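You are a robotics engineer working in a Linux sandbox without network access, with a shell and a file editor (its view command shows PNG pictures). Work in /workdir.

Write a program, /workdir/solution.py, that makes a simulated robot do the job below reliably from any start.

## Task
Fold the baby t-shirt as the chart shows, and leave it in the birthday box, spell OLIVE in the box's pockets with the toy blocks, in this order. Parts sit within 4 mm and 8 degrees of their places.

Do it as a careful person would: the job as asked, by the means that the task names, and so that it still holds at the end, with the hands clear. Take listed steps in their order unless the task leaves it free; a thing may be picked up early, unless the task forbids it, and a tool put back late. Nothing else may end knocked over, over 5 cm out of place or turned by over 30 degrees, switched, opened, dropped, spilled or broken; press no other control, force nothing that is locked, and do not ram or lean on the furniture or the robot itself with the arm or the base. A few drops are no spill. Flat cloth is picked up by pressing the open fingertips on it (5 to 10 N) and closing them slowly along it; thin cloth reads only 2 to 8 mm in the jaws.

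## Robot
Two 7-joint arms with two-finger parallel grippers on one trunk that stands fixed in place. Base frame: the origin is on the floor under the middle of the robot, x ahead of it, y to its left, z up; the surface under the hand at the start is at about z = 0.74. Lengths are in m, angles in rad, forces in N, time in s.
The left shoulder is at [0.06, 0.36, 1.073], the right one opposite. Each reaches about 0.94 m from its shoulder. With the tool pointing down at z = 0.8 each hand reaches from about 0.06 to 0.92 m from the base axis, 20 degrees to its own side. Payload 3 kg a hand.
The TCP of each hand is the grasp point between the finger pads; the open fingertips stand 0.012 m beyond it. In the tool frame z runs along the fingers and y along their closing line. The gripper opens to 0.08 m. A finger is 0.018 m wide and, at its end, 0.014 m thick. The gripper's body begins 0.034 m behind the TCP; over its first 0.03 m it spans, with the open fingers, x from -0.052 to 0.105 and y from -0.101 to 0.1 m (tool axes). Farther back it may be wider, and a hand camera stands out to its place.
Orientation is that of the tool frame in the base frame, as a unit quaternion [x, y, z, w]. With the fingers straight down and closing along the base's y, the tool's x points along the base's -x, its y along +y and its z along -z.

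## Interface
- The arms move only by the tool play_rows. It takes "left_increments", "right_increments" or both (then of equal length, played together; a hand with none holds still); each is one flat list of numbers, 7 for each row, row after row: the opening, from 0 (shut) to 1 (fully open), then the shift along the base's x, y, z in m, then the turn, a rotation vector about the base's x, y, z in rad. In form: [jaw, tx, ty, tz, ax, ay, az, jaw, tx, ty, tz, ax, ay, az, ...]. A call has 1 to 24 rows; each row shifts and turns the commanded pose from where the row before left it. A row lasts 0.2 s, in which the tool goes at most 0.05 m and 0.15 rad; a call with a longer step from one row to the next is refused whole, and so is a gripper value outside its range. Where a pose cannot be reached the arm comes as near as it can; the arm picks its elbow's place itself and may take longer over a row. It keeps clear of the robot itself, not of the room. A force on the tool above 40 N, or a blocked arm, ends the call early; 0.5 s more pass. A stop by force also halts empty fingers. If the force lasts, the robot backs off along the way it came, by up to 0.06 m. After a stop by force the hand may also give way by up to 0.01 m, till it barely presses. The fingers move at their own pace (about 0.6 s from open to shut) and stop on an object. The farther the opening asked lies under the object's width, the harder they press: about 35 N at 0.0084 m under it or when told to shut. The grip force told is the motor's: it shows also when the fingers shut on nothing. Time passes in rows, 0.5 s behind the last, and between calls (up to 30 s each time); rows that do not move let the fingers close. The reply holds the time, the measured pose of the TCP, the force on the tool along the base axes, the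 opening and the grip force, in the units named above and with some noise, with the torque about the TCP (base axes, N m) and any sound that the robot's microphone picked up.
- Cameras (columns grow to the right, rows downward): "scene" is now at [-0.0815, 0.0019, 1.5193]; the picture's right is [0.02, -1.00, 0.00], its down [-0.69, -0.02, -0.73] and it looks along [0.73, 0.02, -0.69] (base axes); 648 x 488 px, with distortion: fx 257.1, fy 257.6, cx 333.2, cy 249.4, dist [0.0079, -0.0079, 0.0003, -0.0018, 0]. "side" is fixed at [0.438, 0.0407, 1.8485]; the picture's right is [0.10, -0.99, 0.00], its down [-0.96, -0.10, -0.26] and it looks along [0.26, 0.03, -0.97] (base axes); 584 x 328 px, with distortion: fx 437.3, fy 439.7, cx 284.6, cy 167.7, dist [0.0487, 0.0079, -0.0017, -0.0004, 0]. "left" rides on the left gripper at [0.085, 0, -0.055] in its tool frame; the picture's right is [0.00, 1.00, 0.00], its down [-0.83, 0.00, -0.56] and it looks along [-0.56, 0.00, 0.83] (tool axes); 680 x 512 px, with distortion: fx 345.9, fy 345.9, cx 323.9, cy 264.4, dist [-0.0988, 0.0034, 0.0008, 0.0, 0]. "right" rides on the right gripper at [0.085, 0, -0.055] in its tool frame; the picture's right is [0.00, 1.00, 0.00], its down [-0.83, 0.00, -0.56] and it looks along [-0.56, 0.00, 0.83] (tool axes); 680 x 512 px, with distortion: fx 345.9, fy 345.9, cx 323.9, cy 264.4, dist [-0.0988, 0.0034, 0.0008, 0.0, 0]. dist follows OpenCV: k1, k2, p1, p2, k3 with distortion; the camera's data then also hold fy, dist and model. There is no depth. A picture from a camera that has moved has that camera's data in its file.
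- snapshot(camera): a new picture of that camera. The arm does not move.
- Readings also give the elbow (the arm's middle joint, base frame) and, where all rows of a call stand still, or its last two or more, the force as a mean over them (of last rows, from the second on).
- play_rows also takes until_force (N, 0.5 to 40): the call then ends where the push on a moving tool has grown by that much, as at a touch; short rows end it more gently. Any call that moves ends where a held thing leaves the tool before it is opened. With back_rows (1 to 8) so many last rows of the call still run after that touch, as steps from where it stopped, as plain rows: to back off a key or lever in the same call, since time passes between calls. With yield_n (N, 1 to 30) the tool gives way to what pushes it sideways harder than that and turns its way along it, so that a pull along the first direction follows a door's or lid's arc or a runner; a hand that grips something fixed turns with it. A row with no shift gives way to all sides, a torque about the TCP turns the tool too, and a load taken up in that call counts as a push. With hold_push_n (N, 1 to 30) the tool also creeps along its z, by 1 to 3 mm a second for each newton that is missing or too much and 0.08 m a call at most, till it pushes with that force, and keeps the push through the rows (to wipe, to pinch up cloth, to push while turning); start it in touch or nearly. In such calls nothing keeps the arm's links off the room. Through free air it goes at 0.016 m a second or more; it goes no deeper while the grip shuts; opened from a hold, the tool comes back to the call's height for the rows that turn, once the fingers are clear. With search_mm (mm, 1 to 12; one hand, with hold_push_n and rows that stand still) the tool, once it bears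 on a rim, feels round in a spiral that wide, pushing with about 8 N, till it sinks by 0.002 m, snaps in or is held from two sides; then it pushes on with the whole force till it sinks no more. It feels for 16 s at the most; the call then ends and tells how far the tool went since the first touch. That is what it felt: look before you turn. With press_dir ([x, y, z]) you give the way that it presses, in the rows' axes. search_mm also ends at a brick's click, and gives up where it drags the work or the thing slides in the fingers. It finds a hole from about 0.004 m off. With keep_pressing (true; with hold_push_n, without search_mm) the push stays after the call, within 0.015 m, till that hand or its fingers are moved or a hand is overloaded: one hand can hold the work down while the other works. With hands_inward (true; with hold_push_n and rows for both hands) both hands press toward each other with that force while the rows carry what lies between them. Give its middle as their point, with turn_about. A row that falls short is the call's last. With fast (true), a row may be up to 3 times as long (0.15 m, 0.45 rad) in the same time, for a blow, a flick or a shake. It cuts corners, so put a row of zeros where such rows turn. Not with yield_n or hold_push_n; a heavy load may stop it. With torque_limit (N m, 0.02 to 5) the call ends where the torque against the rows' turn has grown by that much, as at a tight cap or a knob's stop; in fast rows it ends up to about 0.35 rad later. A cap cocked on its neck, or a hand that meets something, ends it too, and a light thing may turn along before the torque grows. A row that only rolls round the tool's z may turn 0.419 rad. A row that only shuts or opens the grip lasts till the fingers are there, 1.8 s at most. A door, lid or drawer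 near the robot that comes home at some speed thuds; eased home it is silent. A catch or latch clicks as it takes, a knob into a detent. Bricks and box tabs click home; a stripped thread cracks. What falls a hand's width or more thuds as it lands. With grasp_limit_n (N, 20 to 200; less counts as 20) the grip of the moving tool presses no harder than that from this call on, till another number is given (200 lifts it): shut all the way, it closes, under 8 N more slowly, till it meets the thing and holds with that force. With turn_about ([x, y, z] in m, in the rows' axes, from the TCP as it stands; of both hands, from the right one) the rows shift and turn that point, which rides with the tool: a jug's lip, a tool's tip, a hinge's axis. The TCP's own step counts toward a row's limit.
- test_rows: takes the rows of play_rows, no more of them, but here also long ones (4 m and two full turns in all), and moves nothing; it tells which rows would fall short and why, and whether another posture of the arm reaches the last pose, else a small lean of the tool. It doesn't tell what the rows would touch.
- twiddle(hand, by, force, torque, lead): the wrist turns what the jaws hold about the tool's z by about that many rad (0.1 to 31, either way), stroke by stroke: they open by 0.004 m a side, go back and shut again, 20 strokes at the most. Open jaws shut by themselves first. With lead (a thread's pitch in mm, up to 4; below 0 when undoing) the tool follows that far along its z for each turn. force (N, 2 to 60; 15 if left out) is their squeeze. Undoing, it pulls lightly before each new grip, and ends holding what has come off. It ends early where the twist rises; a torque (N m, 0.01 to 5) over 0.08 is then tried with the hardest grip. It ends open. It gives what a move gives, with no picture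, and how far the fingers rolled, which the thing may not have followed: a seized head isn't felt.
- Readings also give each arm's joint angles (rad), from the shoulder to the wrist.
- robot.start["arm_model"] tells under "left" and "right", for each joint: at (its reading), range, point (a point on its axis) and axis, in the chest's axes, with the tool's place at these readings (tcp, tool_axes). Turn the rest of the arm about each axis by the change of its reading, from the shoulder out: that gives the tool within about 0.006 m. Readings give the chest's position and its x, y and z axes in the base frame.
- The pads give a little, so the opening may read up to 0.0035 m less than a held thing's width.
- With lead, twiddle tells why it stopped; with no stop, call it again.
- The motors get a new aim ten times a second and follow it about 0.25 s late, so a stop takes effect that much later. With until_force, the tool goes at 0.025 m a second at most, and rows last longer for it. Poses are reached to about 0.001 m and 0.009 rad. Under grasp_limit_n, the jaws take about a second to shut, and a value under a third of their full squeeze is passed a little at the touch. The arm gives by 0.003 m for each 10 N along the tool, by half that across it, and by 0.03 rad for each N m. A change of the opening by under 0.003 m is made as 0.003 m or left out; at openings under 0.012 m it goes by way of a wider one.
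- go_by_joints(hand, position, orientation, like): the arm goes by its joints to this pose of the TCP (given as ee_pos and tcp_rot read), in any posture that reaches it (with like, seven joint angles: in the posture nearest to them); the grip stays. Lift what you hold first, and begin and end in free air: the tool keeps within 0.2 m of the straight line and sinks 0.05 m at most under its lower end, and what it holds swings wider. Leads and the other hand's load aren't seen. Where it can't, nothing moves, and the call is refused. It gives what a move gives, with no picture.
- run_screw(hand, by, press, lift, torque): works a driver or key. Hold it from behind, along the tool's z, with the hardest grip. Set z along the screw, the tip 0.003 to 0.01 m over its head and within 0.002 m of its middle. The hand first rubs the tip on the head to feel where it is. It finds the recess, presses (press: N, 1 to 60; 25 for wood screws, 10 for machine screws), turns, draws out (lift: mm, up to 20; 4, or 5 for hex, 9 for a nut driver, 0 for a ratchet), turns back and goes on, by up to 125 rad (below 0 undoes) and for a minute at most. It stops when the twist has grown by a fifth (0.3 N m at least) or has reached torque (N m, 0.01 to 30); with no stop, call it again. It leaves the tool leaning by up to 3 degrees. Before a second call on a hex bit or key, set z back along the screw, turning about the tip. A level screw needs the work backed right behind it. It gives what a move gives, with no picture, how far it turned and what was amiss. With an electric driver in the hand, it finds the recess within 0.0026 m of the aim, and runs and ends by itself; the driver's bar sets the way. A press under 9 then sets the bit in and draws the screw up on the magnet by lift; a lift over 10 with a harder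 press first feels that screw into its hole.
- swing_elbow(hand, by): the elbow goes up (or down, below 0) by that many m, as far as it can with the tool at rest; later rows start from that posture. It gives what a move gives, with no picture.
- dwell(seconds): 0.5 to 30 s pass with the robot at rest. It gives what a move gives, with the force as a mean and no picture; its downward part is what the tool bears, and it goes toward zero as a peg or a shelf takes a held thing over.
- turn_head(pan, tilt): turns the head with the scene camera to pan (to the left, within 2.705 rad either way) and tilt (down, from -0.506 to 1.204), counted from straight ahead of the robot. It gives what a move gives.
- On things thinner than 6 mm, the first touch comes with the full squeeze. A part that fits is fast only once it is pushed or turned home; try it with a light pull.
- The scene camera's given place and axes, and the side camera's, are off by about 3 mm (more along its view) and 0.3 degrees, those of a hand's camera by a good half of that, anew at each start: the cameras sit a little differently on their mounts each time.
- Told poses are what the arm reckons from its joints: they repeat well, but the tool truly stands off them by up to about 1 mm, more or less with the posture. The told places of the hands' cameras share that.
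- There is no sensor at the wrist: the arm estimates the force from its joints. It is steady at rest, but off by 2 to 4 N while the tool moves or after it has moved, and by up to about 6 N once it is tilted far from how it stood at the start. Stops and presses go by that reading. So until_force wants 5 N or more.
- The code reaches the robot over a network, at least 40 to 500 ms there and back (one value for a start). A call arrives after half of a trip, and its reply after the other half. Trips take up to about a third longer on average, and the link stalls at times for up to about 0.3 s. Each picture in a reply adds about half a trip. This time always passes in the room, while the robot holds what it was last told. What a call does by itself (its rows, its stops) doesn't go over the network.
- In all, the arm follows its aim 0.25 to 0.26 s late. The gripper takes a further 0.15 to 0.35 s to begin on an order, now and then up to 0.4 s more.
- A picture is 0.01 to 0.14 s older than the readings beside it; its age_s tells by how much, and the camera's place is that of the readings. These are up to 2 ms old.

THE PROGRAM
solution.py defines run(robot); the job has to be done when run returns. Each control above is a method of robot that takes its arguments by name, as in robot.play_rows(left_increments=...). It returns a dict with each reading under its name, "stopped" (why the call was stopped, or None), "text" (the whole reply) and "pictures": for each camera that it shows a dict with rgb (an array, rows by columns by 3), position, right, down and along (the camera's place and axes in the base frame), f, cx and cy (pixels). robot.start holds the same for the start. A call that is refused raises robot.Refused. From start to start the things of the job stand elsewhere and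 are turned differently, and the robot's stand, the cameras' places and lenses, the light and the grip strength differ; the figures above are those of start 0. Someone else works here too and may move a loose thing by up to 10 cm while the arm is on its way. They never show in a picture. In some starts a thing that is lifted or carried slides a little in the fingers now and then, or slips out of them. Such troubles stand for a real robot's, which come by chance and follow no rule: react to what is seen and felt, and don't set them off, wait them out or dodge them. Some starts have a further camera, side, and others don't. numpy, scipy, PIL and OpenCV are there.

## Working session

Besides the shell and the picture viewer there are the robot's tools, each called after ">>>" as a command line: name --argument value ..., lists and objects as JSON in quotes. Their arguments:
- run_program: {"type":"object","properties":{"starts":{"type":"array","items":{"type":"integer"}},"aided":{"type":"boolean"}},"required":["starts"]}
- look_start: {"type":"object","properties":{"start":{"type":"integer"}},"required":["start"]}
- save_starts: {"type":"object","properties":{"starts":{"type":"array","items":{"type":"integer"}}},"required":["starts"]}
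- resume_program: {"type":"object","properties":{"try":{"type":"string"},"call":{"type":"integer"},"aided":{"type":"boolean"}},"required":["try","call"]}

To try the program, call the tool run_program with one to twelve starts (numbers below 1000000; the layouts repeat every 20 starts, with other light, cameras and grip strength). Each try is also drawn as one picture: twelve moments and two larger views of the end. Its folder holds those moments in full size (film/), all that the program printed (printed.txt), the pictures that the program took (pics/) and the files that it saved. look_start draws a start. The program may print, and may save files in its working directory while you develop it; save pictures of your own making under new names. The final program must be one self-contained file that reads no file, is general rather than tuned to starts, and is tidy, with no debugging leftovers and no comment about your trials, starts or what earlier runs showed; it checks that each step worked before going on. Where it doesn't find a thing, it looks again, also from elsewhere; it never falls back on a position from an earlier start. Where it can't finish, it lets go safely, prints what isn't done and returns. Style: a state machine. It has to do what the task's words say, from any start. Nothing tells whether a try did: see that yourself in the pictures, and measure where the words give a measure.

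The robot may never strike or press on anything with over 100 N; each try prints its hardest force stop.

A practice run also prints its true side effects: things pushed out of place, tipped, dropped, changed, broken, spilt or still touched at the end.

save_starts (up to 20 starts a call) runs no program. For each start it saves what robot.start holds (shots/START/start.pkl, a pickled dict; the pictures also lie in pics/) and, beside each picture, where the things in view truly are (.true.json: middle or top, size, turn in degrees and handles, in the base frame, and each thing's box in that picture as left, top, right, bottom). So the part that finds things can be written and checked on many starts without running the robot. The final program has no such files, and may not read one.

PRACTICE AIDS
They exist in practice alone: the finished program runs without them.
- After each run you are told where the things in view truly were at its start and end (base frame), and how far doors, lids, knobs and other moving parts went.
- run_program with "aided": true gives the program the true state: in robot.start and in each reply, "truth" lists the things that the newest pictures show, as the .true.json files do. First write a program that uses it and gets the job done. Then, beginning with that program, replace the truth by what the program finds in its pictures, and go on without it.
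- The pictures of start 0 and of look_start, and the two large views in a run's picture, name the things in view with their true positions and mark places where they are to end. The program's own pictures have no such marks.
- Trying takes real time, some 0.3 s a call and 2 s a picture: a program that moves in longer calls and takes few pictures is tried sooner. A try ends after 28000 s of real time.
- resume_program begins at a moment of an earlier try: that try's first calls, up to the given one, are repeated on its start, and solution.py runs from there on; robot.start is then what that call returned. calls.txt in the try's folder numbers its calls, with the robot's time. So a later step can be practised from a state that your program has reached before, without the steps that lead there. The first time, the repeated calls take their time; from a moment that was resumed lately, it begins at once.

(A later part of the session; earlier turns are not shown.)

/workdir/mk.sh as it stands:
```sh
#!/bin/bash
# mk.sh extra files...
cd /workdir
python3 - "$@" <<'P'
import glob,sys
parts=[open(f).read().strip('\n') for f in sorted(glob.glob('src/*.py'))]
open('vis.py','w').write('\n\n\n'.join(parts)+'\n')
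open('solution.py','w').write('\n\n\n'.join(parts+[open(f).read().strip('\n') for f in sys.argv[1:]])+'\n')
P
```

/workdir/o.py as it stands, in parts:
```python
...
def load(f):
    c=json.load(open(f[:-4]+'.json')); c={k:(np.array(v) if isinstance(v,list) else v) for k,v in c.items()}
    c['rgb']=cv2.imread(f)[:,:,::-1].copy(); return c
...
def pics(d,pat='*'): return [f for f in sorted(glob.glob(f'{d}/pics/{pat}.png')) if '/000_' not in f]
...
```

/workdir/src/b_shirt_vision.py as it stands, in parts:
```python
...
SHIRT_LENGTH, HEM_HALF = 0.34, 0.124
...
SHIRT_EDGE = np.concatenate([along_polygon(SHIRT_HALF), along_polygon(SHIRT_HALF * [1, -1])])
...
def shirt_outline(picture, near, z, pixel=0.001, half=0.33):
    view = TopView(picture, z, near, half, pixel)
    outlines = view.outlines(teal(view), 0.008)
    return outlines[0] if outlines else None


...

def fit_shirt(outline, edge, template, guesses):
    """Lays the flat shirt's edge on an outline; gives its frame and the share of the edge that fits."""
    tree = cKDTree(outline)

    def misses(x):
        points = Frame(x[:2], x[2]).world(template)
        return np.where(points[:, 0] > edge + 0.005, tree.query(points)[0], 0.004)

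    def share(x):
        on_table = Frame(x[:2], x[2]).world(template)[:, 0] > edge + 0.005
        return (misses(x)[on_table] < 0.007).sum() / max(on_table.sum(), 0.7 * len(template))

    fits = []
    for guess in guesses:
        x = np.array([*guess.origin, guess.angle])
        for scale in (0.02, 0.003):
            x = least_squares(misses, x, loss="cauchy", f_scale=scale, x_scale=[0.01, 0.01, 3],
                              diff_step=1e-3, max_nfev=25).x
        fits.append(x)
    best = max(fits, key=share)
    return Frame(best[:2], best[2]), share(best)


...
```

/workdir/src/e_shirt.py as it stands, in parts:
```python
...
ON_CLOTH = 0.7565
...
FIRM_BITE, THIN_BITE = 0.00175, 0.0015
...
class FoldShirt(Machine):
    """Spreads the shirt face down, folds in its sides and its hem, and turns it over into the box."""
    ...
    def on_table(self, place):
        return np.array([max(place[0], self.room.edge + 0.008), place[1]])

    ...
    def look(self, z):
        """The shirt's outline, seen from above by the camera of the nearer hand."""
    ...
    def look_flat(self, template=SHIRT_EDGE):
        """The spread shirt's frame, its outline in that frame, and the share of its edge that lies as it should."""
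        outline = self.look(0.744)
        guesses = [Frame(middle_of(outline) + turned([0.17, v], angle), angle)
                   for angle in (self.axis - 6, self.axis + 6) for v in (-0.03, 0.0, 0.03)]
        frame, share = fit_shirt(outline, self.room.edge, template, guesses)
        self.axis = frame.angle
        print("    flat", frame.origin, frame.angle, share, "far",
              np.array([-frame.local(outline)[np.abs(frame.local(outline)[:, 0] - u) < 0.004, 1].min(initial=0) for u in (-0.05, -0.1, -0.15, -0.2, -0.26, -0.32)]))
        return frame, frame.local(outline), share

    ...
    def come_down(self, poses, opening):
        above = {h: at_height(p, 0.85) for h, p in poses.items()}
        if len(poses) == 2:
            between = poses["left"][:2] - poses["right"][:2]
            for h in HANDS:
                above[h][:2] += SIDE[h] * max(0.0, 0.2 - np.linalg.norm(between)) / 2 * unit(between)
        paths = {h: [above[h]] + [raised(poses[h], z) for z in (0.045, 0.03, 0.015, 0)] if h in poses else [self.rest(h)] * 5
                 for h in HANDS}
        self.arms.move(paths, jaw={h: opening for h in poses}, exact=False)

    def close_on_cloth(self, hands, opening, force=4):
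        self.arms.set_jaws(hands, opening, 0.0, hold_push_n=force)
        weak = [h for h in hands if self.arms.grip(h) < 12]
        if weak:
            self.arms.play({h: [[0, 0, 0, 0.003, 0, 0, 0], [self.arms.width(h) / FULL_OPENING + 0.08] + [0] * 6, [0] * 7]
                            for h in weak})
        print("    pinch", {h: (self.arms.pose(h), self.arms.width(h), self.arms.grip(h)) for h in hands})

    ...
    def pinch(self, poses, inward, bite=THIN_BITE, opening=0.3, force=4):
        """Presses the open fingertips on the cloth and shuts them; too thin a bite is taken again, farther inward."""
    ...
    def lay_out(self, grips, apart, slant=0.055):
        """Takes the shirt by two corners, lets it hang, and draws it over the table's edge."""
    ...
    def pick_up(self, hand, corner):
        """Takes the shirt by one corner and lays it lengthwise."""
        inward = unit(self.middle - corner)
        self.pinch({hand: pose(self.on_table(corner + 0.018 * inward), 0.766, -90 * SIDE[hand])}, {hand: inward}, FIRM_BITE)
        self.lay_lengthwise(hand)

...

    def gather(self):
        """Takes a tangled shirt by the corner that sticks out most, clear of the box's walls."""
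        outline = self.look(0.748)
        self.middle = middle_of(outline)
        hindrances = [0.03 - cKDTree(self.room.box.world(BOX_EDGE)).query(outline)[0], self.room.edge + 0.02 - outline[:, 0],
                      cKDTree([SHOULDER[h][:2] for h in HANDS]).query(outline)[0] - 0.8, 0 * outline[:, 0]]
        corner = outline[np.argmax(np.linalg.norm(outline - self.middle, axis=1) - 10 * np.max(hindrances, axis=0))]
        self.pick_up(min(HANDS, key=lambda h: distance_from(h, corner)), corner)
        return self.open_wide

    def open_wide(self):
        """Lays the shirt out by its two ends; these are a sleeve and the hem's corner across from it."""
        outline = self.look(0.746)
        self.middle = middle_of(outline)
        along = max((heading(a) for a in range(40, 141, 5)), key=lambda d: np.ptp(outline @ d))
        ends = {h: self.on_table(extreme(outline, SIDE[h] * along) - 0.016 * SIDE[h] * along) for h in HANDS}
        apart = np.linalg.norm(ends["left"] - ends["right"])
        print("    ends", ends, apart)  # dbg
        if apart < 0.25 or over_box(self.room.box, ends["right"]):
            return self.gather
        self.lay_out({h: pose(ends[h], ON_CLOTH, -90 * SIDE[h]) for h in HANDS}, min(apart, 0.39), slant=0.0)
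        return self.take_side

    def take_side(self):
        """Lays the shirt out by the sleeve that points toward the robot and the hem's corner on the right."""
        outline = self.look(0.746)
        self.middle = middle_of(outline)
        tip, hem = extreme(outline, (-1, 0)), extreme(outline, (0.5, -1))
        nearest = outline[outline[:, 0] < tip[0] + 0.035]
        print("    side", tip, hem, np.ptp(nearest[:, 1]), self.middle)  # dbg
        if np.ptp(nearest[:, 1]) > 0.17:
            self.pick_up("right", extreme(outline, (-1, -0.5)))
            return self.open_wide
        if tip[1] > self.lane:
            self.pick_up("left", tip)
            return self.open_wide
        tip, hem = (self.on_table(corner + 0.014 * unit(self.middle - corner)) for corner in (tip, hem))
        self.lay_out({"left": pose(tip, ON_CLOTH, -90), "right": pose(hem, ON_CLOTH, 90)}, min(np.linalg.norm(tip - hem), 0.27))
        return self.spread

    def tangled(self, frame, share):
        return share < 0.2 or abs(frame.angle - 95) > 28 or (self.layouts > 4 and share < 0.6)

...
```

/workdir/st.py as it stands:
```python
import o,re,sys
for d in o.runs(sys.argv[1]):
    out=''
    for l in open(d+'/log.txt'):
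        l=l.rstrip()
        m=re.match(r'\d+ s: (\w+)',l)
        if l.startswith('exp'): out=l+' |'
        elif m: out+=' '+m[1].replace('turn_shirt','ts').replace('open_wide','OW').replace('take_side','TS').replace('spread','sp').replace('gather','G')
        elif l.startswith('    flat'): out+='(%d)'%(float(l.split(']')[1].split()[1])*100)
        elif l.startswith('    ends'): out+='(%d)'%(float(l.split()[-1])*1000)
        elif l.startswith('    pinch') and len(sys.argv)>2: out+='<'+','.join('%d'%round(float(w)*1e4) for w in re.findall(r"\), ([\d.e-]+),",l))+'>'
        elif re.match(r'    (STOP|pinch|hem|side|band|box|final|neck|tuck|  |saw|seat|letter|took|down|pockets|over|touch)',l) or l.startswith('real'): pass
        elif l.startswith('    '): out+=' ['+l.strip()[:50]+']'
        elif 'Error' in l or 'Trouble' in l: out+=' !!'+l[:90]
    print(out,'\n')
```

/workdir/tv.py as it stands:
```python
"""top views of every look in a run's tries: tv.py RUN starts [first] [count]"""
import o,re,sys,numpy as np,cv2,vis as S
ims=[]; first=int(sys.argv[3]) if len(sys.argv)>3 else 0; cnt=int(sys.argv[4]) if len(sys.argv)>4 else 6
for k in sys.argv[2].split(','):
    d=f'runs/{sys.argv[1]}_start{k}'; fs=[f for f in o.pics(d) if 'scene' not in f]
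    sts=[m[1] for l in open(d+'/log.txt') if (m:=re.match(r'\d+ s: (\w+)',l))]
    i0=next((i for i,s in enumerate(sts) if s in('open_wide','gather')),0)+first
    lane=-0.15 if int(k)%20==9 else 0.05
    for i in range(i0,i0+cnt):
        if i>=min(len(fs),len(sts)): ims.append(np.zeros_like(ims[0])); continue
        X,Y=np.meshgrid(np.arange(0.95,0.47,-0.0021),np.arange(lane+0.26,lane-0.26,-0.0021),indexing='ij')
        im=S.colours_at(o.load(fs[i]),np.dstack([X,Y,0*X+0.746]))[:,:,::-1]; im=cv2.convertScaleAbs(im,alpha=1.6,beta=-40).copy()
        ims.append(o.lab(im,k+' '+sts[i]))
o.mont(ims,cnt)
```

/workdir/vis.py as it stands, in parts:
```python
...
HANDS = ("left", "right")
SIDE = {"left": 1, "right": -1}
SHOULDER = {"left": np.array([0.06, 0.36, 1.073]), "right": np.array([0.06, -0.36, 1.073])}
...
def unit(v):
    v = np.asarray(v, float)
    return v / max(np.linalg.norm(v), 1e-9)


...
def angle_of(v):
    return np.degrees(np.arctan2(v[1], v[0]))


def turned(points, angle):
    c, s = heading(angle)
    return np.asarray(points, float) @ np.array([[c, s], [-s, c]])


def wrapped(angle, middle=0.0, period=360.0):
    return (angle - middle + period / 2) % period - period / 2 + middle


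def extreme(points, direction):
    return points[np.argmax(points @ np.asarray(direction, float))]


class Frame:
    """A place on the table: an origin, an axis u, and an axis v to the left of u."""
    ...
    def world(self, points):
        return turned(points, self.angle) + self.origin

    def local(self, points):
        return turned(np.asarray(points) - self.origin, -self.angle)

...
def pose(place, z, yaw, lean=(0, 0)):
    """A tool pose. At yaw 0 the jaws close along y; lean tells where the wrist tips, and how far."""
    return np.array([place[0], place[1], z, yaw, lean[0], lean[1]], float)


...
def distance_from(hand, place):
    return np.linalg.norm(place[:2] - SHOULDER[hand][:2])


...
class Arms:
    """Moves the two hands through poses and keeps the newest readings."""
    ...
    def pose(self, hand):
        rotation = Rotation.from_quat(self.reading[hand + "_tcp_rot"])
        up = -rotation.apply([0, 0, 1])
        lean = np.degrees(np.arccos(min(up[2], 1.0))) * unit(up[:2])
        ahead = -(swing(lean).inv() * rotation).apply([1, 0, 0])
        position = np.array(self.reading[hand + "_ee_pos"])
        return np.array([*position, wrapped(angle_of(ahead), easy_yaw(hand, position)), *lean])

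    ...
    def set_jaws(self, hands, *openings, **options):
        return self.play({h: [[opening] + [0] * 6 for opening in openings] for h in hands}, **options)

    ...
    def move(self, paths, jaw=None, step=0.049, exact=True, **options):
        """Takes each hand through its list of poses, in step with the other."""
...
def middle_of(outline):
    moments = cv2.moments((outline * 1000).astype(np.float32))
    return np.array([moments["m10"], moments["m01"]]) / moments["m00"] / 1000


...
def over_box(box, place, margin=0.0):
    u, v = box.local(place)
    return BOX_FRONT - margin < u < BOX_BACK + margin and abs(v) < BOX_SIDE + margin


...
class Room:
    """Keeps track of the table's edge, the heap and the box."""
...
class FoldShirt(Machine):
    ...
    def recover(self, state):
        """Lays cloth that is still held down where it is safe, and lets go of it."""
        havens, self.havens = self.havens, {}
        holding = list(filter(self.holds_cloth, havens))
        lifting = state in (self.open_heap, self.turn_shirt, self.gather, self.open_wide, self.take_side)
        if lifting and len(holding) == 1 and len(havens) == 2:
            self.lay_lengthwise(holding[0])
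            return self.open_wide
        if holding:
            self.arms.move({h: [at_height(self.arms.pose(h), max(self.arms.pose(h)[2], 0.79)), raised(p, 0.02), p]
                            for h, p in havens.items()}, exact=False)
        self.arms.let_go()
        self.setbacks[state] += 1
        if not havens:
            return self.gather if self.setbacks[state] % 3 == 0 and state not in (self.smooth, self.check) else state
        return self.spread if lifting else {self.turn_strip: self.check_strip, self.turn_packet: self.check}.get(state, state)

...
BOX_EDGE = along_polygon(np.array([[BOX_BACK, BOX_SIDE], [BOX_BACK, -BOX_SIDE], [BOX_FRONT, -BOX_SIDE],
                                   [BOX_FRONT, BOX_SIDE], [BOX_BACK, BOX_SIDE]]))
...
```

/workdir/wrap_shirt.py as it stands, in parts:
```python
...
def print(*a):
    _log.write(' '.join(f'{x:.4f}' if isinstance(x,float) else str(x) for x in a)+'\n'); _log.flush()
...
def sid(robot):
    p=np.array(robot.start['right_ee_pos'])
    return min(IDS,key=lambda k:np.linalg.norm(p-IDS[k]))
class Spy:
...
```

```bash
cd /workdir; python3 - <<'E'
s=open('src/e_shirt.py').read()
def rep(a,b):
    global s
    assert s.count(a)==1,(a,s.count(a))
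    s=s.replace(a,b)
rep('''        guesses = [Frame(middle_of(outline) + turned([0.17, v], angle), angle)
                   for angle in (self.axis - 6, self.axis + 6) for v in (-0.03, 0.0, 0.03)]
        frame, share = fit_shirt(outline, self.room.edge, template, guesses)
''','''        frame, share = fit_shirt(outline, self.room.edge, template, (self.axis - 6, self.axis + 6))
        if share < 0.55:
            other = fit_shirt(outline, self.room.edge, template, self.axis + np.arange(45, 360, 45))
            frame, share = other if other[1] > share + 0.15 else (frame, share)
''')
rep('''        self.arms.move(paths, jaw={h: opening for h in poses}, exact=False)
''','''        self.arms.move(paths, jaw={h: opening for h in poses}, exact=False)
        if any(np.linalg.norm(self.arms.pose(h)[:3] - poses[h][:3]) > 0.02 for h in poses):
            self.arms.move({h: paths[h][1:] for h in poses}, exact=False)
''')
rep('''        self.arms.set_jaws(hands, opening, 0.0, hold_push_n=force)
''','''        gap = max(self.arms.pose(h)[2] for h in hands) - ON_CLOTH
        self.arms.set_jaws(hands, *[opening] * (1 + int(np.clip(gap / 0.003, 0, 6)) * (force < 5)), 0.0, hold_push_n=force)
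''')
rep("0.018 * inward), 0.766,","0.016 * inward), 0.763,")
a=s.index("    def gather(self)"); b=s.index("    def open_wide(self)")
s=s[:a]+'''    def gather(self):
        """Takes a tangled shirt by a corner of its hem if that shows, else by the corner that sticks out most."""
        outline = self.look(0.748)
        self.middle = middle_of(outline)
        frame, share = fit_shirt(outline, self.room.edge, SHIRT_EDGE, range(0, 360, 45))
        hem = frame.world([[-SHIRT_LENGTH, -HEM_HALF], [-SHIRT_LENGTH, HEM_HALF]])
        worth = -cKDTree(hem).query(outline)[0] if share > 0.45 else np.linalg.norm(outline - self.middle, axis=1)
        near_box = 0.03 - cKDTree(self.room.box.world(BOX_EDGE)).query(outline)[0]
        too_far = np.linalg.norm(outline - SHOULDER["right"][:2], axis=1) - 0.8
        hindrance = np.max([near_box, too_far, self.room.edge + 0.02 - outline[:, 0]], axis=0).clip(0)
        corner = outline[np.argmax(worth - 10 * hindrance)]
        print("    corner", frame.angle, share, corner)  # dbg
        self.pick_up("right" if distance_from("right", corner) < 0.82 else "left", corner)
        return self.open_wide

'''+s[b:]
rep("min(apart, 0.39), slant=0.0)","min(apart, 0.39), slant=0.035)")
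a=s.index("    def take_side(self)"); b=s.index("    def tangled(")
s=s[:a]+'''    def take_side(self):
        """Lays the shirt out by the sleeve that points toward the robot and by the hem's corner on the right."""
        outline = self.look(0.746)
        self.middle = middle_of(outline)
        left, right = extreme(outline, (0.5, 1)), extreme(outline, (0.5, -1))
        along, depth = Frame(right, angle_of(left - right)).local(outline).T
        on_left, on_right = depth * (along > along.max() - 0.11), depth * (along < 0.13)
        print("    side", left, right, on_left.max(), on_right.max())  # dbg
        if on_right.max() < on_left.max() + 0.025:
            hand = "left" if on_left.max() > on_right.max() + 0.025 else "right"
            self.pick_up(hand, extreme(outline, (-1, 0.5 * SIDE[hand])))
            return self.open_wide
        tip, hem = (self.on_table(corner + 0.014 * unit(self.middle - corner)) for corner in (extreme(outline, (-1, -0.2)), right))
        self.lay_out({"left": pose(tip, ON_CLOTH, -90, (0, 12)), "right": pose(hem, ON_CLOTH, 90)},
                     min(np.linalg.norm(tip - hem), 0.27))
        return self.spread

'''+s[b:]
open('src/e_shirt.py','w').write(s)
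s=open('src/b_shirt_vision.py').read()
rep("def fit_shirt(outline, edge, template, guesses):","def fit_shirt(outline, edge, template, angles):")
rep('''    for guess in guesses:
        x = np.array([*guess.origin, guess.angle])
''','''    for x in [np.array([*(middle_of(outline) + turned([0.17, v], angle)), angle]) for angle in angles for v in (-0.03, 0, 0.03)]:
''')
open('src/b_shirt_vision.py','w').write(s)
E
./mk.sh wrap_shirt.py exp034.py
cat > t13.py <<'E'
import o,re,sys,time,numpy as np,vis as S
np.set_printoptions(precision=3,suppress=True)
for k in range(12):
    d=f'runs/034_start{k}'; fs=[f for f in o.pics(d) if 'scene' not in f]
    sts=[m[1] for l in open(d+'/log.txt') if (m:=re.match(r'\d+ s: (\w+)',l))]; lane=-0.15 if k==9 else 0.05; out=''
    for i,(f,st) in enumerate(zip(fs,sts)):
        if st=='take_side' and sts[i-1]!=st:
            ol=S.shirt_outline(o.load(f),(0.7,lane),0.746)
            l,r=S.extreme(ol,(0.5,1)),S.extreme(ol,(0.5,-1)); a,dp=S.Frame(r,S.angle_of(l-r)).local(ol).T
            out+=' TS L%d R%d'%((dp*(a>a.max()-0.11)).max()*1e3,(dp*(a<0.13)).max()*1e3)
        if st in('spread','gather') and k in(4,11):
            ol=S.shirt_outline(o.load(f),(0.7,lane),0.746); t=time.time()
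            f1,s1=S.fit_shirt(ol,0.52,S.SHIRT_EDGE,(90,102)); f2,s2=S.fit_shirt(ol,0.52,S.SHIRT_EDGE,96+np.arange(45,360,45))
            out+=' [%s %d:%.2f %d:%.2f %.1fs]'%(st[:2],f1.angle,s1,f2.angle,s2,time.time()-t)
    print(k,out)
E
python3 t13.py
```

```text
0  TS L165 R230
1  TS L181 R257 TS L183 R253
2  TS L149 R210
3  TS L171 R243
4  [sp 103:0.73 103:0.73 0.6s] [sp 95:1.00 95:1.00 0.6s] TS L166 R217 [sp 88:0.30 167:0.50 0.5s] [sp 188:0.00 70:0.34 0.3s] [ga 100:0.16 238:0.27 0.8s] [ga 123:0.21 122:0.22 0.5s] TS L165 R190 [sp 79:0.29 159:0.32 0.5s] [sp 93:0.33 452:0.31 0.5s] [ga 87:0.28 447:0.28 0.7s] TS L108 R184
5  TS L162 R240
6  TS L187 R244
7  TS L189 R258 TS L251 R243 TS L188 R255 TS L252 R251 TS L191 R260 TS L256 R245 TS L254 R251
8  TS L208 R242 TS L254 R252 TS L254 R254
9  TS L200 R265
10  TS L136 R186
11  [sp 101:0.62 324:0.39 0.5s] [sp 95:1.00 95:1.00 0.5s] TS L80 R166 [sp 89:0.22 275:0.22 0.6s] [sp 87:0.34 355:0.51 0.5s] [sp 87:0.28 176:0.70 0.6s] [sp 78:0.31 374:0.59 0.6s] [ga 78:0.27 375:0.59 0.5s] [ga 76:0.30 374:0.60 0.6s] [ga 81:0.29 375:0.59 0.5s] [ga 78:0.31 374:0.60 0.6s]
```

```bash
cd /workdir; grep -h "pinch {'right'" runs/03[23]_*/log.txt | sed 's/array//g; s/  */ /g' | awk '{print $5,$6,$7,$(NF-1)}' | tr -d '[,(' | sort | awk '{printf "%s; ", $0}' | cut -c1-1200
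```

```text
 0.0145 0.76 0.0032;  0.02  0.0032;  0.7583 5.2728 0.0035; -0.1875 0.7603 0.4584 0.0032; -0.1884 0.7619 1.375 0.0032; 0.01  0.7627 0.0054; 0.0102 0.7607 5.9593 0.0035; 0.0129 0.7605 3.2077 0.0031; 0.0133 0.7611 1.6042 0.0033; 0.0135 0.7626 9.2894 0.0034; 0.0137 0.7605 1.8333 0.005; 0.0138 0.7605 0.6875 0.004; 0.0141 0.7604 3.0932 0.0043; 0.0147 0.7614 0.6875 0.0037; 0.0174 0.7605 4.1276 0.0034; 0.0174 0.7608 2.0624 0.0032; 0.0176 0.7631 3.4367 0.0035; 0.02  0.7605 0.0036; 0.0237 0.7607 -0.573 0.0046; 0.0279 0.7579 2.7497 0.0034; 0.7594 1.9479 0.1146 0.0036; 0.7617 5.5017 0.2179 0.0046; 0.7624 8.9468 0.2106 0.0039; 
```

```bash
cd /workdir; python3 - <<'E'
s=open('src/e_shirt.py').read()
def rep(a,b):
    global s
    assert s.count(a)==1,(a,s.count(a))
    s=s.replace(a,b)
rep('''        gap = max(self.arms.pose(h)[2] for h in hands) - ON_CLOTH
        self.arms.set_jaws(hands, *[opening] * (1 + int(np.clip(gap / 0.003, 0, 6)) * (force < 5)), 0.0, hold_push_n=force)
''','''        self.arms.set_jaws(hands, opening, 0.0, hold_push_n=force)
''')
rep('''        inward = unit(self.middle - corner)
        self.pinch({hand: pose(self.on_table(corner + 0.016 * inward), 0.763, -90 * SIDE[hand])}, {hand: inward}, FIRM_BITE)
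''','''        inward, z = unit(self.middle - corner), ON_CLOTH + 0.009 * over_box(self.room.box, corner)
        self.pinch({hand: pose(self.on_table(corner + 0.016 * inward), z, -90 * SIDE[hand])}, {hand: inward}, FIRM_BITE)
''')
open('src/e_shirt.py','w').write(s)
s=open('src/b_shirt_vision.py').read()
rep("return Frame(best[:2], best[2]), share(best)","return Frame(best[:2], wrapped(best[2], 90)), share(best)")
open('src/b_shirt_vision.py','w').write(s)
E
cat > exp035.py <<'E'
class Slipper(Spy):
    """opens one hand in the middle of a lift"""
    plan=None
    def __getattr__(s,n):
        f=Spy.__getattr__(s,n)
        if n!='play_rows': return f
        def g(**k):
            if s.plan and s.plan[0](k):
                _,hand,row=s.plan; s.plan=None
                r=f(**{a:v[:7*row] for a,v in k.items()})
                r=f(**{hand+'_increments':[0.5,0,0,0,0,0,0]*3}); r=f(**{hand+'_increments':[0,0,0,0,0,0,0]})
                return dict(r,stopped='test: the held thing left the tool',**{hand+'_width':0.0})
            return f(**k)
        return g
def run(robot):
    k=sid(robot); t0=time.time(); F=FoldShirt
    mode={1:'lift',4:'lift',7:'lift',8:'lift',9:'lift',11:'lift',12:'box',13:'box',14:'peel',15:'hem',16:'near',17:'far'}[k]
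    hand=HANDS[k%2]; nth=(0,1,2)[k//2%3]; row=(4,9)[k//6%2]
    print('exp',k,mode,hand,nth,row)
    try:
        spy=Slipper(robot); arms=Arms(spy); room=Room(arms); job=FoldShirt(arms,room); v=job.visits
        def stop(*a): raise KeyError('spread')
        if mode=='lift':
            spy.plan=(lambda kw: job.layouts==nth and len(job.havens)==2 and abs(job.havens['left'][0]-room.edge-0.28)<1e-6,hand,row)
            job.MOST_STEPS=22; job.fold_side=stop
        if mode=='box': job.REDO_ALL=1
        if mode=='peel': spy.plan=(lambda kw: v['turn_packet'] and len(job.havens)==1,'right',9)
        if mode=='hem': spy.plan=(lambda kw: v['turn_strip'] and len(job.havens)==2 and len(kw.get('left_increments',[]))>7*9,'left',5)
        if mode=='near': spy.plan=(lambda kw: v['draw_in'] and len(job.havens)==2,'left',4)
        if mode=='far': spy.plan=(lambda kw: v['spread']>v['turn_shirt'] and len(job.havens)==2,'right',4)
        if mode!='lift':
            job.MOST_STEPS=42; fs=job.fold_side
            job.fold_side=lambda *a: stop() if v['gather'] else fs(*a)
        job.MOST_TROUBLES=5
        job.run(job.open_heap)
    except Exception: print(traceback.format_exc()[-150:])
    print('real',time.time()-t0)
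E
./mk.sh wrap_shirt.py exp035.py; for k in 8 12 14 15 16 17; do python3 fake4.py "[$k]"; cat log.txt | cut -c1-150 | grep  "exp\|test\|Error\|Troub\|reach\|TWIST\|gather" | head -5; done
```

```text
exp 8 lift left 1 9
    test: the held thing left the tool
    [0.93 0.16 0.76] is out of the left hand's reach
    [0.93 0.16 0.76] is out of the left hand's reach
    [0.93 0.16 0.76] is out of the left hand's reach
exp 12 box left 0 4
    Starting over: test.
167 s: gather
189 s: gather
206 s: gather
exp 14 peel left 1 4
    test: the held thing left the tool
exp 15 hem right 1 4
    test: the held thing left the tool
exp 16 near left 2 4
    test: the held thing left the tool
exp 17 far right 2 4
    test: the held thing left the tool
```

>>> run_program --starts '[1,4,7,8,9,11,12,13,14,15,16,17]'

```text
start 1: the program ran to its end; ended at 175 s after 63 calls; force stops 0; side effects: none; picture: runs/035_start1/film.png
truly, at the start (base frame, m): birthday box top [0.69, -0.3, 0.744], turned -90.0 degrees; baby t-shirt middle [0.769, 0.097, 0.761], its own corners (two of the hem, then the upper outer ends) [[0.739, 0.002, 0.742], [0.781, 0.033, 0.762], [0.884, 0.055, 0.743], [0.702, 0.171, 0.741]], the middle of its top edge [0.86, 0.099, 0.748], 27% lying open; red toy block middle [0.809, 0.44, 0.756], turned -116.0 degrees; orange toy block middle [0.739, 0.314, 0.756], turned -159.0 degrees; green toy block middle [0.874, 0.474, 0.756], turned -92.0 degrees; blue toy block middle [0.812, 0.368, 0.756], turned -36.0 degrees; purple toy block middle [0.615, 0.444, 0.756], turned -104.0 degrees; birthday box middle [0.725, -0.3, 0.757], turned -90.0 degrees
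truly, at the end (base frame, m): birthday box top [0.69, -0.3, 0.744], turned -90.0 degrees; baby t-shirt middle [0.664, 0.083, 0.742], its own corners (two of the hem, then the upper outer ends) [[0.789, -0.094, 0.742], [0.543, -0.09, 0.749], [0.494, 0.151, 0.692], [0.852, 0.182, 0.75]], the middle of its top edge [0.657, 0.235, 0.742], 93% lying open; red toy block middle [0.809, 0.44, 0.756], turned -116.0 degrees; orange toy block middle [0.739, 0.314, 0.756], turned -159.0 degrees; green toy block middle [0.874, 0.474, 0.756], turned -92.0 degrees; blue toy block middle [0.812, 0.368, 0.756], turned -36.0 degrees; purple toy block middle [0.615, 0.444, 0.756], turned -104.0 degrees; birthday box middle [0.725, -0.3, 0.757], turned -90.0 degrees

start 4: the program ran to its end; ended at 353 s after 120 calls; force stops 0; side effects: none; picture: runs/035_start4/film.png
truly, at the start (base frame, m): birthday box top [0.69, -0.3, 0.744], turned -90.0 degrees; baby t-shirt middle [0.769, 0.097, 0.761], its own corners (two of the hem, then the upper outer ends) [[0.739, 0.002, 0.742], [0.781, 0.033, 0.762], [0.884, 0.055, 0.743], [0.702, 0.171, 0.741]], the middle of its top edge [0.86, 0.099, 0.748], 27% lying open; red toy block middle [0.719, 0.331, 0.756], turned -79.0 degrees; orange toy block middle [0.581, 0.294, 0.756], turned -93.0 degrees; green toy block middle [0.908, 0.329, 0.756], turned -85.0 degrees; blue toy block middle [0.604, 0.453, 0.756], turned -32.0 degrees; purple toy block middle [0.747, 0.459, 0.756], turned -68.0 degrees; birthday box middle [0.725, -0.3, 0.757], turned -90.0 degrees
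truly, at the end (base frame, m): birthday box top [0.69, -0.3, 0.744], turned -90.0 degrees; baby t-shirt middle [0.657, 0.075, 0.74], its own corners (two of the hem, then the upper outer ends) [[0.8, -0.094, 0.751], [0.544, -0.107, 0.749], [0.496, 0.138, 0.671], [0.845, 0.186, 0.744]], the middle of its top edge [0.639, 0.229, 0.742], 95% lying open; red toy block middle [0.719, 0.331, 0.756], turned -79.0 degrees; orange toy block middle [0.581, 0.294, 0.756], turned -93.0 degrees; green toy block middle [0.908, 0.329, 0.756], turned -85.0 degrees; blue toy block middle [0.604, 0.453, 0.756], turned -32.0 degrees; purple toy block middle [0.747, 0.459, 0.756], turned -68.0 degrees; birthday box middle [0.725, -0.3, 0.757], turned -90.0 degrees

start 7: the program ran to its end; ended at 142 s after 51 calls; force stops 0; side effects: none; picture: runs/035_start7/film.png
truly, at the start (base frame, m): birthday box top [0.69, -0.3, 0.744], turned -90.0 degrees; baby t-shirt middle [0.769, 0.097, 0.761], its own corners (two of the hem, then the upper outer ends) [[0.739, 0.002, 0.742], [0.781, 0.033, 0.762], [0.884, 0.055, 0.743], [0.702, 0.171, 0.741]], the middle of its top edge [0.86, 0.099, 0.748], 27% lying open; red toy block middle [0.783, 0.332, 0.756], turned -98.0 degrees; orange toy block middle [0.676, 0.31, 0.756], turned -118.0 degrees; green toy block middle [0.886, 0.319, 0.756], turned -59.0 degrees; blue toy block middle [0.848, 0.444, 0.756], turned -60.0 degrees; purple toy block middle [0.59, 0.318, 0.756], turned -73.0 degrees; birthday box middle [0.725, -0.3, 0.757], turned -90.0 degrees
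truly, at the end (base frame, m): birthday box top [0.69, -0.3, 0.744], turned -90.0 degrees; baby t-shirt middle [0.655, 0.071, 0.74], its own corners (two of the hem, then the upper outer ends) [[0.792, -0.092, 0.749], [0.546, -0.115, 0.747], [0.503, 0.129, 0.667], [0.846, 0.183, 0.75]], the middle of its top edge [0.633, 0.227, 0.742], 95% lying open; red toy block middle [0.783, 0.332, 0.756], turned -98.0 degrees; orange toy block middle [0.676, 0.31, 0.756], turned -118.0 degrees; green toy block middle [0.886, 0.319, 0.756], turned -59.0 degrees; blue toy block middle [0.848, 0.444, 0.756], turned -60.0 degrees; purple toy block middle [0.59, 0.318, 0.756], turned -73.0 degrees; birthday box middle [0.725, -0.3, 0.757], turned -90.0 degrees

start 8: the program ran to its end; ended at 505 s after 166 calls; force stops 0; side effects: none; picture: runs/035_start8/film.png
truly, at the start (base frame, m): birthday box top [0.69, -0.3, 0.744], turned -90.0 degrees; baby t-shirt middle [0.769, 0.097, 0.761], its own corners (two of the hem, then the upper outer ends) [[0.739, 0.002, 0.742], [0.781, 0.033, 0.762], [0.884, 0.055, 0.743], [0.702, 0.171, 0.741]], the middle of its top edge [0.86, 0.099, 0.748], 27% lying open; red toy block middle [0.715, 0.296, 0.756], turned -51.0 degrees; orange toy block middle [0.708, 0.357, 0.756], turned -93.0 degrees; green toy block middle [0.867, 0.342, 0.756], turned -102.0 degrees; blue toy block middle [0.857, 0.442, 0.756], turned -43.0 degrees; purple toy block middle [0.79, 0.461, 0.756], turned -96.0 degrees; birthday box middle [0.725, -0.3, 0.757], turned -90.0 degrees
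truly, at the end (base frame, m): birthday box top [0.69, -0.3, 0.744], turned -90.0 degrees; baby t-shirt middle [0.754, 0.063, 0.744], its own corners (two of the hem, then the upper outer ends) [[0.869, -0.095, 0.759], [0.689, -0.105, 0.742], [0.54, 0.125, 0.741], [0.94, 0.15, 0.746]], the middle of its top edge [0.738, 0.215, 0.743], 92% lying open; red toy block middle [0.715, 0.296, 0.756], turned -51.0 degrees; orange toy block middle [0.708, 0.357, 0.756], turned -93.0 degrees; green toy block middle [0.867, 0.342, 0.756], turned -102.0 degrees; blue toy block middle [0.857, 0.442, 0.756], turned -43.0 degrees; purple toy block middle [0.79, 0.461, 0.756], turned -96.0 degrees; folding chart middle [1.087, 0.131, 0.873], turned -97.0 degrees; birthday box middle [0.725, -0.3, 0.757], turned -90.0 degrees

start 9: the program ran to its end; ended at 185 s after 67 calls; force stops 0; side effects: none; picture: runs/035_start9/film.png
truly, at the start (base frame, m): birthday box top [0.69, -0.5, 0.744], turned -90.0 degrees; baby t-shirt middle [0.769, -0.103, 0.761], its own corners (two of the hem, then the upper outer ends) [[0.739, -0.198, 0.742], [0.78, -0.167, 0.762], [0.884, -0.145, 0.743], [0.702, -0.029, 0.741]], the middle of its top edge [0.86, -0.101, 0.748], 27% lying open; red toy block middle [0.75, 0.15, 0.756], turned -89.0 degrees; orange toy block middle [0.593, 0.129, 0.756], turned -155.0 degrees; green toy block middle [0.827, 0.268, 0.756], turned -83.0 degrees; blue toy block middle [0.693, 0.092, 0.756], turned -37.0 degrees; purple toy block middle [0.675, 0.244, 0.756], turned -118.0 degrees
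truly, at the end (base frame, m): birthday box top [0.69, -0.5, 0.744], turned -90.0 degrees; baby t-shirt middle [0.635, -0.111, 0.738], its own corners (two of the hem, then the upper outer ends) [[0.77, -0.259, 0.761], [0.564, -0.297, 0.742], [0.506, -0.082, 0.638], [0.8, 0.021, 0.752]], the middle of its top edge [0.592, 0.039, 0.742], 87% lying open; red toy block middle [0.75, 0.15, 0.756], turned -89.0 degrees; orange toy block middle [0.593, 0.129, 0.756], turned -155.0 degrees; green toy block middle [0.827, 0.268, 0.756], turned -83.0 degrees; blue toy block middle [0.699, 0.095, 0.756], turned -18.0 degrees; purple toy block middle [0.675, 0.244, 0.756], turned -118.0 degrees; folding chart middle [1.014, -0.157, 0.873], turned -97.0 degrees

start 11: the program ran to its end; ended at 203 s after 76 calls; force stops 0; side effects: none; picture: runs/035_start11/film.png
truly, at the start (base frame, m): birthday box top [0.69, -0.3, 0.744], turned -90.0 degrees; baby t-shirt middle [0.769, 0.097, 0.761], its own corners (two of the hem, then the upper outer ends) [[0.739, 0.002, 0.742], [0.781, 0.033, 0.762], [0.884, 0.055, 0.743], [0.702, 0.171, 0.741]], the middle of its top edge [0.86, 0.099, 0.748], 27% lying open; red toy block middle [0.737, 0.351, 0.756], turned -97.0 degrees; orange toy block middle [0.587, 0.418, 0.756], turned -150.0 degrees; green toy block middle [0.819, 0.34, 0.756], turned -93.0 degrees; blue toy block middle [0.851, 0.45, 0.756], turned -69.0 degrees; purple toy block middle [0.686, 0.291, 0.756], turned -140.0 degrees; birthday box middle [0.725, -0.3, 0.757], turned -90.0 degrees
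truly, at the end (base frame, m): birthday box top [0.69, -0.3, 0.744], turned -90.0 degrees; baby t-shirt middle [0.666, 0.072, 0.741], its own corners (two of the hem, then the upper outer ends) [[0.809, -0.085, 0.75], [0.569, -0.122, 0.75], [0.505, 0.121, 0.678], [0.843, 0.191, 0.748]], the middle of its top edge [0.637, 0.227, 0.742], 95% lying open; red toy block middle [0.737, 0.351, 0.756], turned -97.0 degrees; orange toy block middle [0.587, 0.418, 0.756], turned -150.0 degrees; green toy block middle [0.819, 0.34, 0.756], turned -93.0 degrees; blue toy block middle [0.851, 0.45, 0.756], turned -69.0 degrees; purple toy block middle [0.686, 0.291, 0.756], turned -140.0 degrees; birthday box middle [0.725, -0.3, 0.757], turned -90.0 degrees

start 12: the program ran to its end; ended at 807 s after 330 calls; force stops 1, the hardest at 40 N; side effects: none; picture: runs/035_start12/film.png
truly, at the start (base frame, m): birthday box top [0.69, -0.3, 0.744], turned -90.0 degrees; baby t-shirt middle [0.769, 0.097, 0.761], its own corners (two of the hem, then the upper outer ends) [[0.739, 0.002, 0.742], [0.781, 0.033, 0.762], [0.884, 0.055, 0.743], [0.702, 0.171, 0.741]], the middle of its top edge [0.86, 0.099, 0.748], 27% lying open; red toy block middle [0.807, 0.37, 0.756], turned -69.0 degrees; orange toy block middle [0.592, 0.398, 0.756], turned -114.0 degrees; green toy block middle [0.919, 0.441, 0.756], turned -86.0 degrees; blue toy block middle [0.714, 0.345, 0.756], turned -47.0 degrees; purple toy block middle [0.803, 0.288, 0.756], turned -76.0 degrees; birthday box middle [0.725, -0.3, 0.757], turned -90.0 degrees
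truly, at the end (base frame, m): birthday box top [0.69, -0.3, 0.744], turned -90.0 degrees; baby t-shirt middle [0.75, 0.064, 0.744], its own corners (two of the hem, then the upper outer ends) [[0.882, -0.093, 0.742], [0.684, -0.106, 0.745], [0.542, 0.12, 0.748], [0.888, 0.169, 0.75]], the middle of its top edge [0.739, 0.212, 0.742], 85% lying open; red toy block middle [0.807, 0.37, 0.756], turned -69.0 degrees; orange toy block middle [0.592, 0.398, 0.756], turned -114.0 degrees; green toy block middle [0.919, 0.441, 0.756], turned -86.0 degrees; blue toy block middle [0.714, 0.345, 0.756], turned -47.0 degrees; purple toy block middle [0.803, 0.288, 0.756], turned -76.0 degrees; birthday box middle [0.725, -0.3, 0.757], turned -90.0 degrees; folding chart middle [1.111, 0.176, 0.873], turned -97.0 degrees

start 13: the program ran to its end; ended at 613 s after 241 calls; force stops 0; side effects: none; picture: runs/035_start13/film.png
truly, at the start (base frame, m): birthday box top [0.69, -0.3, 0.744], turned -90.0 degrees; baby t-shirt middle [0.769, 0.098, 0.761], its own corners (two of the hem, then the upper outer ends) [[0.739, 0.003, 0.742], [0.78, 0.033, 0.762], [0.884, 0.055, 0.743], [0.702, 0.172, 0.741]], the middle of its top edge [0.86, 0.1, 0.748], 27% lying open; red toy block middle [0.89, 0.35, 0.756], turned -94.0 degrees; orange toy block middle [0.586, 0.448, 0.756], turned -112.0 degrees; green toy block middle [0.813, 0.473, 0.756], turned -34.0 degrees; blue toy block middle [0.794, 0.352, 0.756], turned -23.0 degrees; purple toy block middle [0.638, 0.319, 0.756], turned -67.0 degrees
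truly, at the end (base frame, m): birthday box top [0.69, -0.3, 0.744], turned -90.0 degrees; baby t-shirt middle [0.661, 0.074, 0.74], its own corners (two of the hem, then the upper outer ends) [[0.8, -0.088, 0.752], [0.559, -0.113, 0.75], [0.504, 0.131, 0.673], [0.85, 0.189, 0.747]], the middle of its top edge [0.638, 0.229, 0.742], 95% lying open; red toy block middle [0.89, 0.35, 0.756], turned -94.0 degrees; orange toy block middle [0.586, 0.448, 0.756], turned -112.0 degrees; green toy block middle [0.813, 0.473, 0.756], turned -34.0 degrees; blue toy block middle [0.794, 0.352, 0.756], turned -23.0 degrees; purple toy block middle [0.638, 0.319, 0.756], turned -67.0 degrees; birthday box middle [0.725, -0.3, 0.757], turned -90.0 degrees

start 14: the program ran to its end; ended at 777 s after 291 calls; force stops 0; side effects: none; picture: runs/035_start14/film.png
truly, at the start (base frame, m): birthday box top [0.69, -0.3, 0.744], turned -90.0 degrees; baby t-shirt middle [0.769, 0.097, 0.761], its own corners (two of the hem, then the upper outer ends) [[0.739, 0.002, 0.742], [0.781, 0.033, 0.762], [0.884, 0.055, 0.743], [0.702, 0.171, 0.741]], the middle of its top edge [0.86, 0.099, 0.748], 27% lying open; red toy block middle [0.847, 0.317, 0.756], turned -80.0 degrees; orange toy block middle [0.6, 0.423, 0.756], turned -100.0 degrees; green toy block middle [0.943, 0.39, 0.756], turned -99.0 degrees; blue toy block middle [0.792, 0.352, 0.756], turned -72.0 degrees; purple toy block middle [0.713, 0.449, 0.756], turned -136.0 degrees; birthday box middle [0.725, -0.3, 0.757], turned -90.0 degrees
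truly, at the end (base frame, m): birthday box top [0.69, -0.3, 0.744], turned -90.0 degrees; baby t-shirt middle [0.662, 0.077, 0.741], its own corners (two of the hem, then the upper outer ends) [[0.799, -0.089, 0.751], [0.556, -0.102, 0.755], [0.495, 0.137, 0.675], [0.853, 0.183, 0.746]], the middle of its top edge [0.642, 0.231, 0.742], 95% lying open; red toy block middle [0.847, 0.317, 0.756], turned -80.0 degrees; orange toy block middle [0.6, 0.423, 0.756], turned -100.0 degrees; green toy block middle [0.943, 0.39, 0.756], turned -99.0 degrees; blue toy block middle [0.792, 0.352, 0.756], turned -72.0 degrees; purple toy block middle [0.713, 0.449, 0.756], turned -136.0 degrees; birthday box middle [0.725, -0.3, 0.757], turned -90.0 degrees

start 15: the program ran to its end; ended at 804 s after 307 calls; force stops 0; side effects: none; picture: runs/035_start15/film.png
truly, at the start (base frame, m): birthday box top [0.69, -0.3, 0.744], turned -90.0 degrees; baby t-shirt middle [0.769, 0.097, 0.761], its own corners (two of the hem, then the upper outer ends) [[0.739, 0.002, 0.742], [0.781, 0.033, 0.762], [0.884, 0.055, 0.743], [0.702, 0.171, 0.741]], the middle of its top edge [0.86, 0.099, 0.748], 27% lying open; red toy block middle [0.84, 0.305, 0.756], turned -45.0 degrees; orange toy block middle [0.59, 0.45, 0.756], turned -92.0 degrees; green toy block middle [0.906, 0.368, 0.756], turned -52.0 degrees; blue toy block middle [0.686, 0.297, 0.756], turned -66.0 degrees; purple toy block middle [0.738, 0.444, 0.756], turned -100.0 degrees
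truly, at the end (base frame, m): birthday box top [0.69, -0.3, 0.744], turned -90.0 degrees; baby t-shirt middle [0.72, -0.007, 0.761], its own corners (two of the hem, then the upper outer ends) [[0.782, -0.081, 0.75], [0.685, -0.045, 0.745], [0.643, 0.043, 0.741], [0.763, 0.025, 0.741]], the middle of its top edge [0.695, 0.038, 0.747], 29% lying open; red toy block middle [0.84, 0.305, 0.756], turned -45.0 degrees; orange toy block middle [0.59, 0.45, 0.756], turned -92.0 degrees; green toy block middle [0.906, 0.368, 0.756], turned -52.0 degrees; blue toy block middle [0.686, 0.297, 0.756], turned -66.0 degrees; purple toy block middle [0.738, 0.444, 0.756], turned -100.0 degrees; birthday box middle [0.725, -0.3, 0.757], turned -90.0 degrees; folding chart middle [1.036, 0.093, 0.873], turned -77.0 degrees; tissue pack middle [1.12, -0.41, 0.795], turned -87.0 degrees; tissue pack middle [1.12, -0.41, 0.773], turned -93.0 degrees; tissue pack middle [1.12, -0.41, 0.751], turned -87.0 degrees

start 16: the program ran to its end; ended at 272 s after 115 calls; force stops 0; side effects: none; picture: runs/035_start16/film.png
truly, at the start (base frame, m): birthday box top [0.69, -0.3, 0.744], turned -90.0 degrees; baby t-shirt middle [0.769, 0.098, 0.761], its own corners (two of the hem, then the upper outer ends) [[0.739, 0.003, 0.742], [0.78, 0.033, 0.762], [0.884, 0.055, 0.743], [0.702, 0.172, 0.741]], the middle of its top edge [0.86, 0.1, 0.748], 27% lying open; red toy block middle [0.746, 0.296, 0.756], turned -58.0 degrees; orange toy block middle [0.57, 0.31, 0.756], turned -121.0 degrees; green toy block middle [0.828, 0.392, 0.756], turned -59.0 degrees; blue toy block middle [0.761, 0.48, 0.756], turned -51.0 degrees; purple toy block middle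 [0.672, 0.362, 0.756], turned -140.0 degrees; birthday box middle [0.725, -0.3, 0.757], turned -90.0 degrees
truly, at the end (base frame, m): birthday box top [0.69, -0.3, 0.744], turned -90.0 degrees; baby t-shirt middle [0.69, -0.324, 0.757], its own corners (two of the hem, then the upper outer ends) [[0.696, -0.241, 0.757], [0.725, -0.243, 0.753], [0.658, -0.329, 0.754], [0.678, -0.344, 0.76]], the middle of its top edge [0.689, -0.231, 0.755], 26% lying open; red toy block middle [0.746, 0.296, 0.756], turned -58.0 degrees; orange toy block middle [0.57, 0.31, 0.756], turned -121.0 degrees; green toy block middle [0.828, 0.392, 0.756], turned -59.0 degrees; blue toy block middle [0.761, 0.48, 0.756], turned -51.0 degrees; purple toy block middle [0.672, 0.362, 0.756], turned -140.0 degrees; birthday box middle [0.725, -0.3, 0.757], turned -90.0 degrees

start 17: the program ran to its end; ended at 248 s after 121 calls; force stops 0; side effects: none; picture: runs/035_start17/film.png
truly, at the start (base frame, m): birthday box top [0.69, -0.3, 0.744], turned -90.0 degrees; baby t-shirt middle [0.769, 0.098, 0.761], its own corners (two of the hem, then the upper outer ends) [[0.739, 0.003, 0.742], [0.78, 0.033, 0.762], [0.884, 0.055, 0.743], [0.702, 0.172, 0.741]], the middle of its top edge [0.86, 0.1, 0.748], 27% lying open; red toy block middle [0.736, 0.36, 0.756], turned -87.0 degrees; orange toy block middle [0.591, 0.4, 0.756], turned -131.0 degrees; green toy block middle [0.861, 0.382, 0.756], turned -83.0 degrees; blue toy block middle [0.765, 0.474, 0.756], turned -43.0 degrees; purple toy block middle [0.673, 0.341, 0.756], turned -102.0 degrees
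truly, at the end (base frame, m): birthday box top [0.69, -0.3, 0.744], turned -90.0 degrees; baby t-shirt middle [0.694, -0.322, 0.756], its own corners (two of the hem, then the upper outer ends) [[0.685, -0.24, 0.754], [0.728, -0.237, 0.753], [0.654, -0.333, 0.761], [0.717, -0.329, 0.759]], the middle of its top edge [0.697, -0.229, 0.751], 27% lying open; red toy block middle [0.736, 0.36, 0.756], turned -87.0 degrees; orange toy block middle [0.591, 0.4, 0.756], turned -131.0 degrees; green toy block middle [0.861, 0.382, 0.756], turned -83.0 degrees; blue toy block middle [0.765, 0.474, 0.756], turned -43.0 degrees; purple toy block middle [0.673, 0.341, 0.756], turned -102.0 degrees; birthday box middle [0.725, -0.3, 0.757], turned -90.0 degrees
```

```bash
cd /workdir; python3 st.py 035 | sed 's/\[def stop.*//; s/\[if self.fold[^]]*\]//; s/turn_strip/tS/g; s/turn_packet/tP/g; s/check_strip/cS/g; s/draw_in/di/g'; python3 tv.py 035 4,8,12,13,14,15 0 8
```

```text
exp 1 lift right 0 4 | open_heap [test: the held thing left the tool] OW(352) TS OW(368) TS sp(63) ts(63) sp(98) 

exp 4 lift left 2 4 | open_heap sp(63) ts(79) sp(100) ts(96) [test: the held thing left the tool] OW(327) TS sp(31) ts(29) sp(54) G [corner 16.6348 0.5277 [ 0.559  -0.0648]] OW(369) TS sp(41) ts(49) sp(99) ts(94) sp(100) 

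exp 7 lift right 0 9 | open_heap [test: the held thing left the tool] OW(360) TS sp(99) ts(99) ts(97) sp(100) 

exp 8 lift left 1 9 | open_heap sp(66) ts(66) [test: the held thing left the tool] OW(336) TS sp(46) G [corner -29.6682 0.4622 [0.572  0.2044]] OW(321) TS OW(283) TS OW(344) TS OW(373) TS OW(357) TS sp(56) ts(55) sp(82) ts(78) sp(52) [raise Trouble(f"too many tries; the last step was ] !!<run_path>.Trouble: too many tries; the last step was turn_shirt 

exp 9 lift right 1 9 | open_heap sp(64) ts(85) [test: the held thing left the tool] OW(363) TS sp(64) ts(64) sp(90) ts(92) sp(95) 

exp 11 lift right 2 9 | open_heap sp(74) ts(75) sp(99) ts(97) [test: the held thing left the tool] OW(357) TS sp(86) ts(87) sp(99) 

exp 12 box left 0 4 | open_heap sp(73) ts(79) sp(100) ts(98) [a pinch missed the cloth] ts(95) ts(96) sp(91) ts(85) sp(99) ts(97) sp(98) di(100) di(98) cS tS tS tP tP smooth check [The packet is 14.2 cm wide and 18.0 cm long.] [Starting over: test.] G [corner 269.0577 0.2153 [ 0.7643 -0.2291]] OW(254) [stopped in row 11 (right hand): the force on the t] OW(230) G [corner 34.3850 0.2398 [ 0.775  -0.1415]] OW(294) TS OW(316) TS [a pinch missed the cloth] TS OW(340) TS OW(331) TS OW(282) TS sp(30) ts(43) G [corner -26.5036 0.4380 [ 0.594  -0.0351]] OW(336) TS sp(50) [raise Trouble(f"too many tries; the last step was ] !!<run_path>.Trouble: too many tries; the last step was turn_shirt 

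exp 13 box right 0 4 | open_heap sp(67) ts(76) sp(100) ts(97) sp(100) di(96) di(93) cS tS tS tP tP smooth check check check [The packet is 15.5 cm wide and 18.5 cm long.] [Starting over: test.] G [corner 4.4645 0.2086 [ 0.6173 -0.3816]] OW(207) G [corner -0.6571 0.1699 [ 0.7898 -0.1426]] OW(215) G [corner 201.3355 0.2372 [ 0.7935 -0.1291]] OW(231) G [corner 241.6861 0.1788 [0.6876 0.1245]] OW(263) TS sp(42) G [corner -25.5655 0.3085 [ 0.779  -0.0671]] OW(276) TS OW(362) TS OW(354) TS sp(59) ts(65) sp(100) 

exp 14 peel left 1 4 | open_heap sp(63) ts(65) sp(100) ts(96) sp(100) di(95) di(95) cS tS tS tP tP [test: the held thing left the tool] check [Starting over: it does not lie in the box.] G [corner -49.8639 0.1199 [ 0.7702 -0.087 ]] OW(240) G [corner 204.8406 0.1679 [0.6464 0.0498]] OW(330) TS OW(283) TS OW(336) TS OW(374) TS OW(364) TS sp(63) ts(64) G [corner 93.5996 0.6387 [ 0.67   -0.0425]] OW(293) [a pinch missed the cloth] OW(292) TS sp(69) ts(66) sp(64) ts(69) sp(92) ts(90) sp(100) 

exp 15 hem right 1 4 | open_heap sp(66) ts(84) sp(99) ts(91) sp(100) di(96) di(93) cS tS tS [test: the held thing left the tool] cS tS tS tP tP smooth check check check [The packet is 17.6 cm wide and 18.4 cm long.] [Starting over: its width is off.] G [corner 19.2691 0.2138 [ 0.7645 -0.2339]] OW(267) TS OW(326) TS OW(285) TS OW(330) TS OW(366) TS OW(366) TS sp(50) ts(55) G [corner 88.0629 0.5328 [ 0.78   -0.0131]] OW(245) G [corner 28.2811 0.2624 [ 0.7931 -0.1342]] OW(236) G [corner 21.7208 0.2488 [ 0.8001 -0.1296]] OW(237) G [corner 150.1386 0.1825 [ 0.7971 -0.1297]] [raise Trouble(f"too many tries; the last step was ] !!<run_path>.Trouble: too many tries; the last step was open_wide 

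exp 16 near left 2 4 | open_heap sp(61) ts(58) sp(99) ts(96) sp(100) di(97) di(93) [test: the held thing left the tool] di(91) cS tS tS tP tP smooth check [The packet is 14.4 cm wide and 18.1 cm long.] 

exp 17 far right 2 4 | open_heap sp(75) ts(86) sp(92) ts(92) sp(100) [test: the held thing left the tool] sp(98) di(92) di(90) cS tS tS tP tP smooth check [The packet is 14.4 cm wide and 18.0 cm long.] 
```

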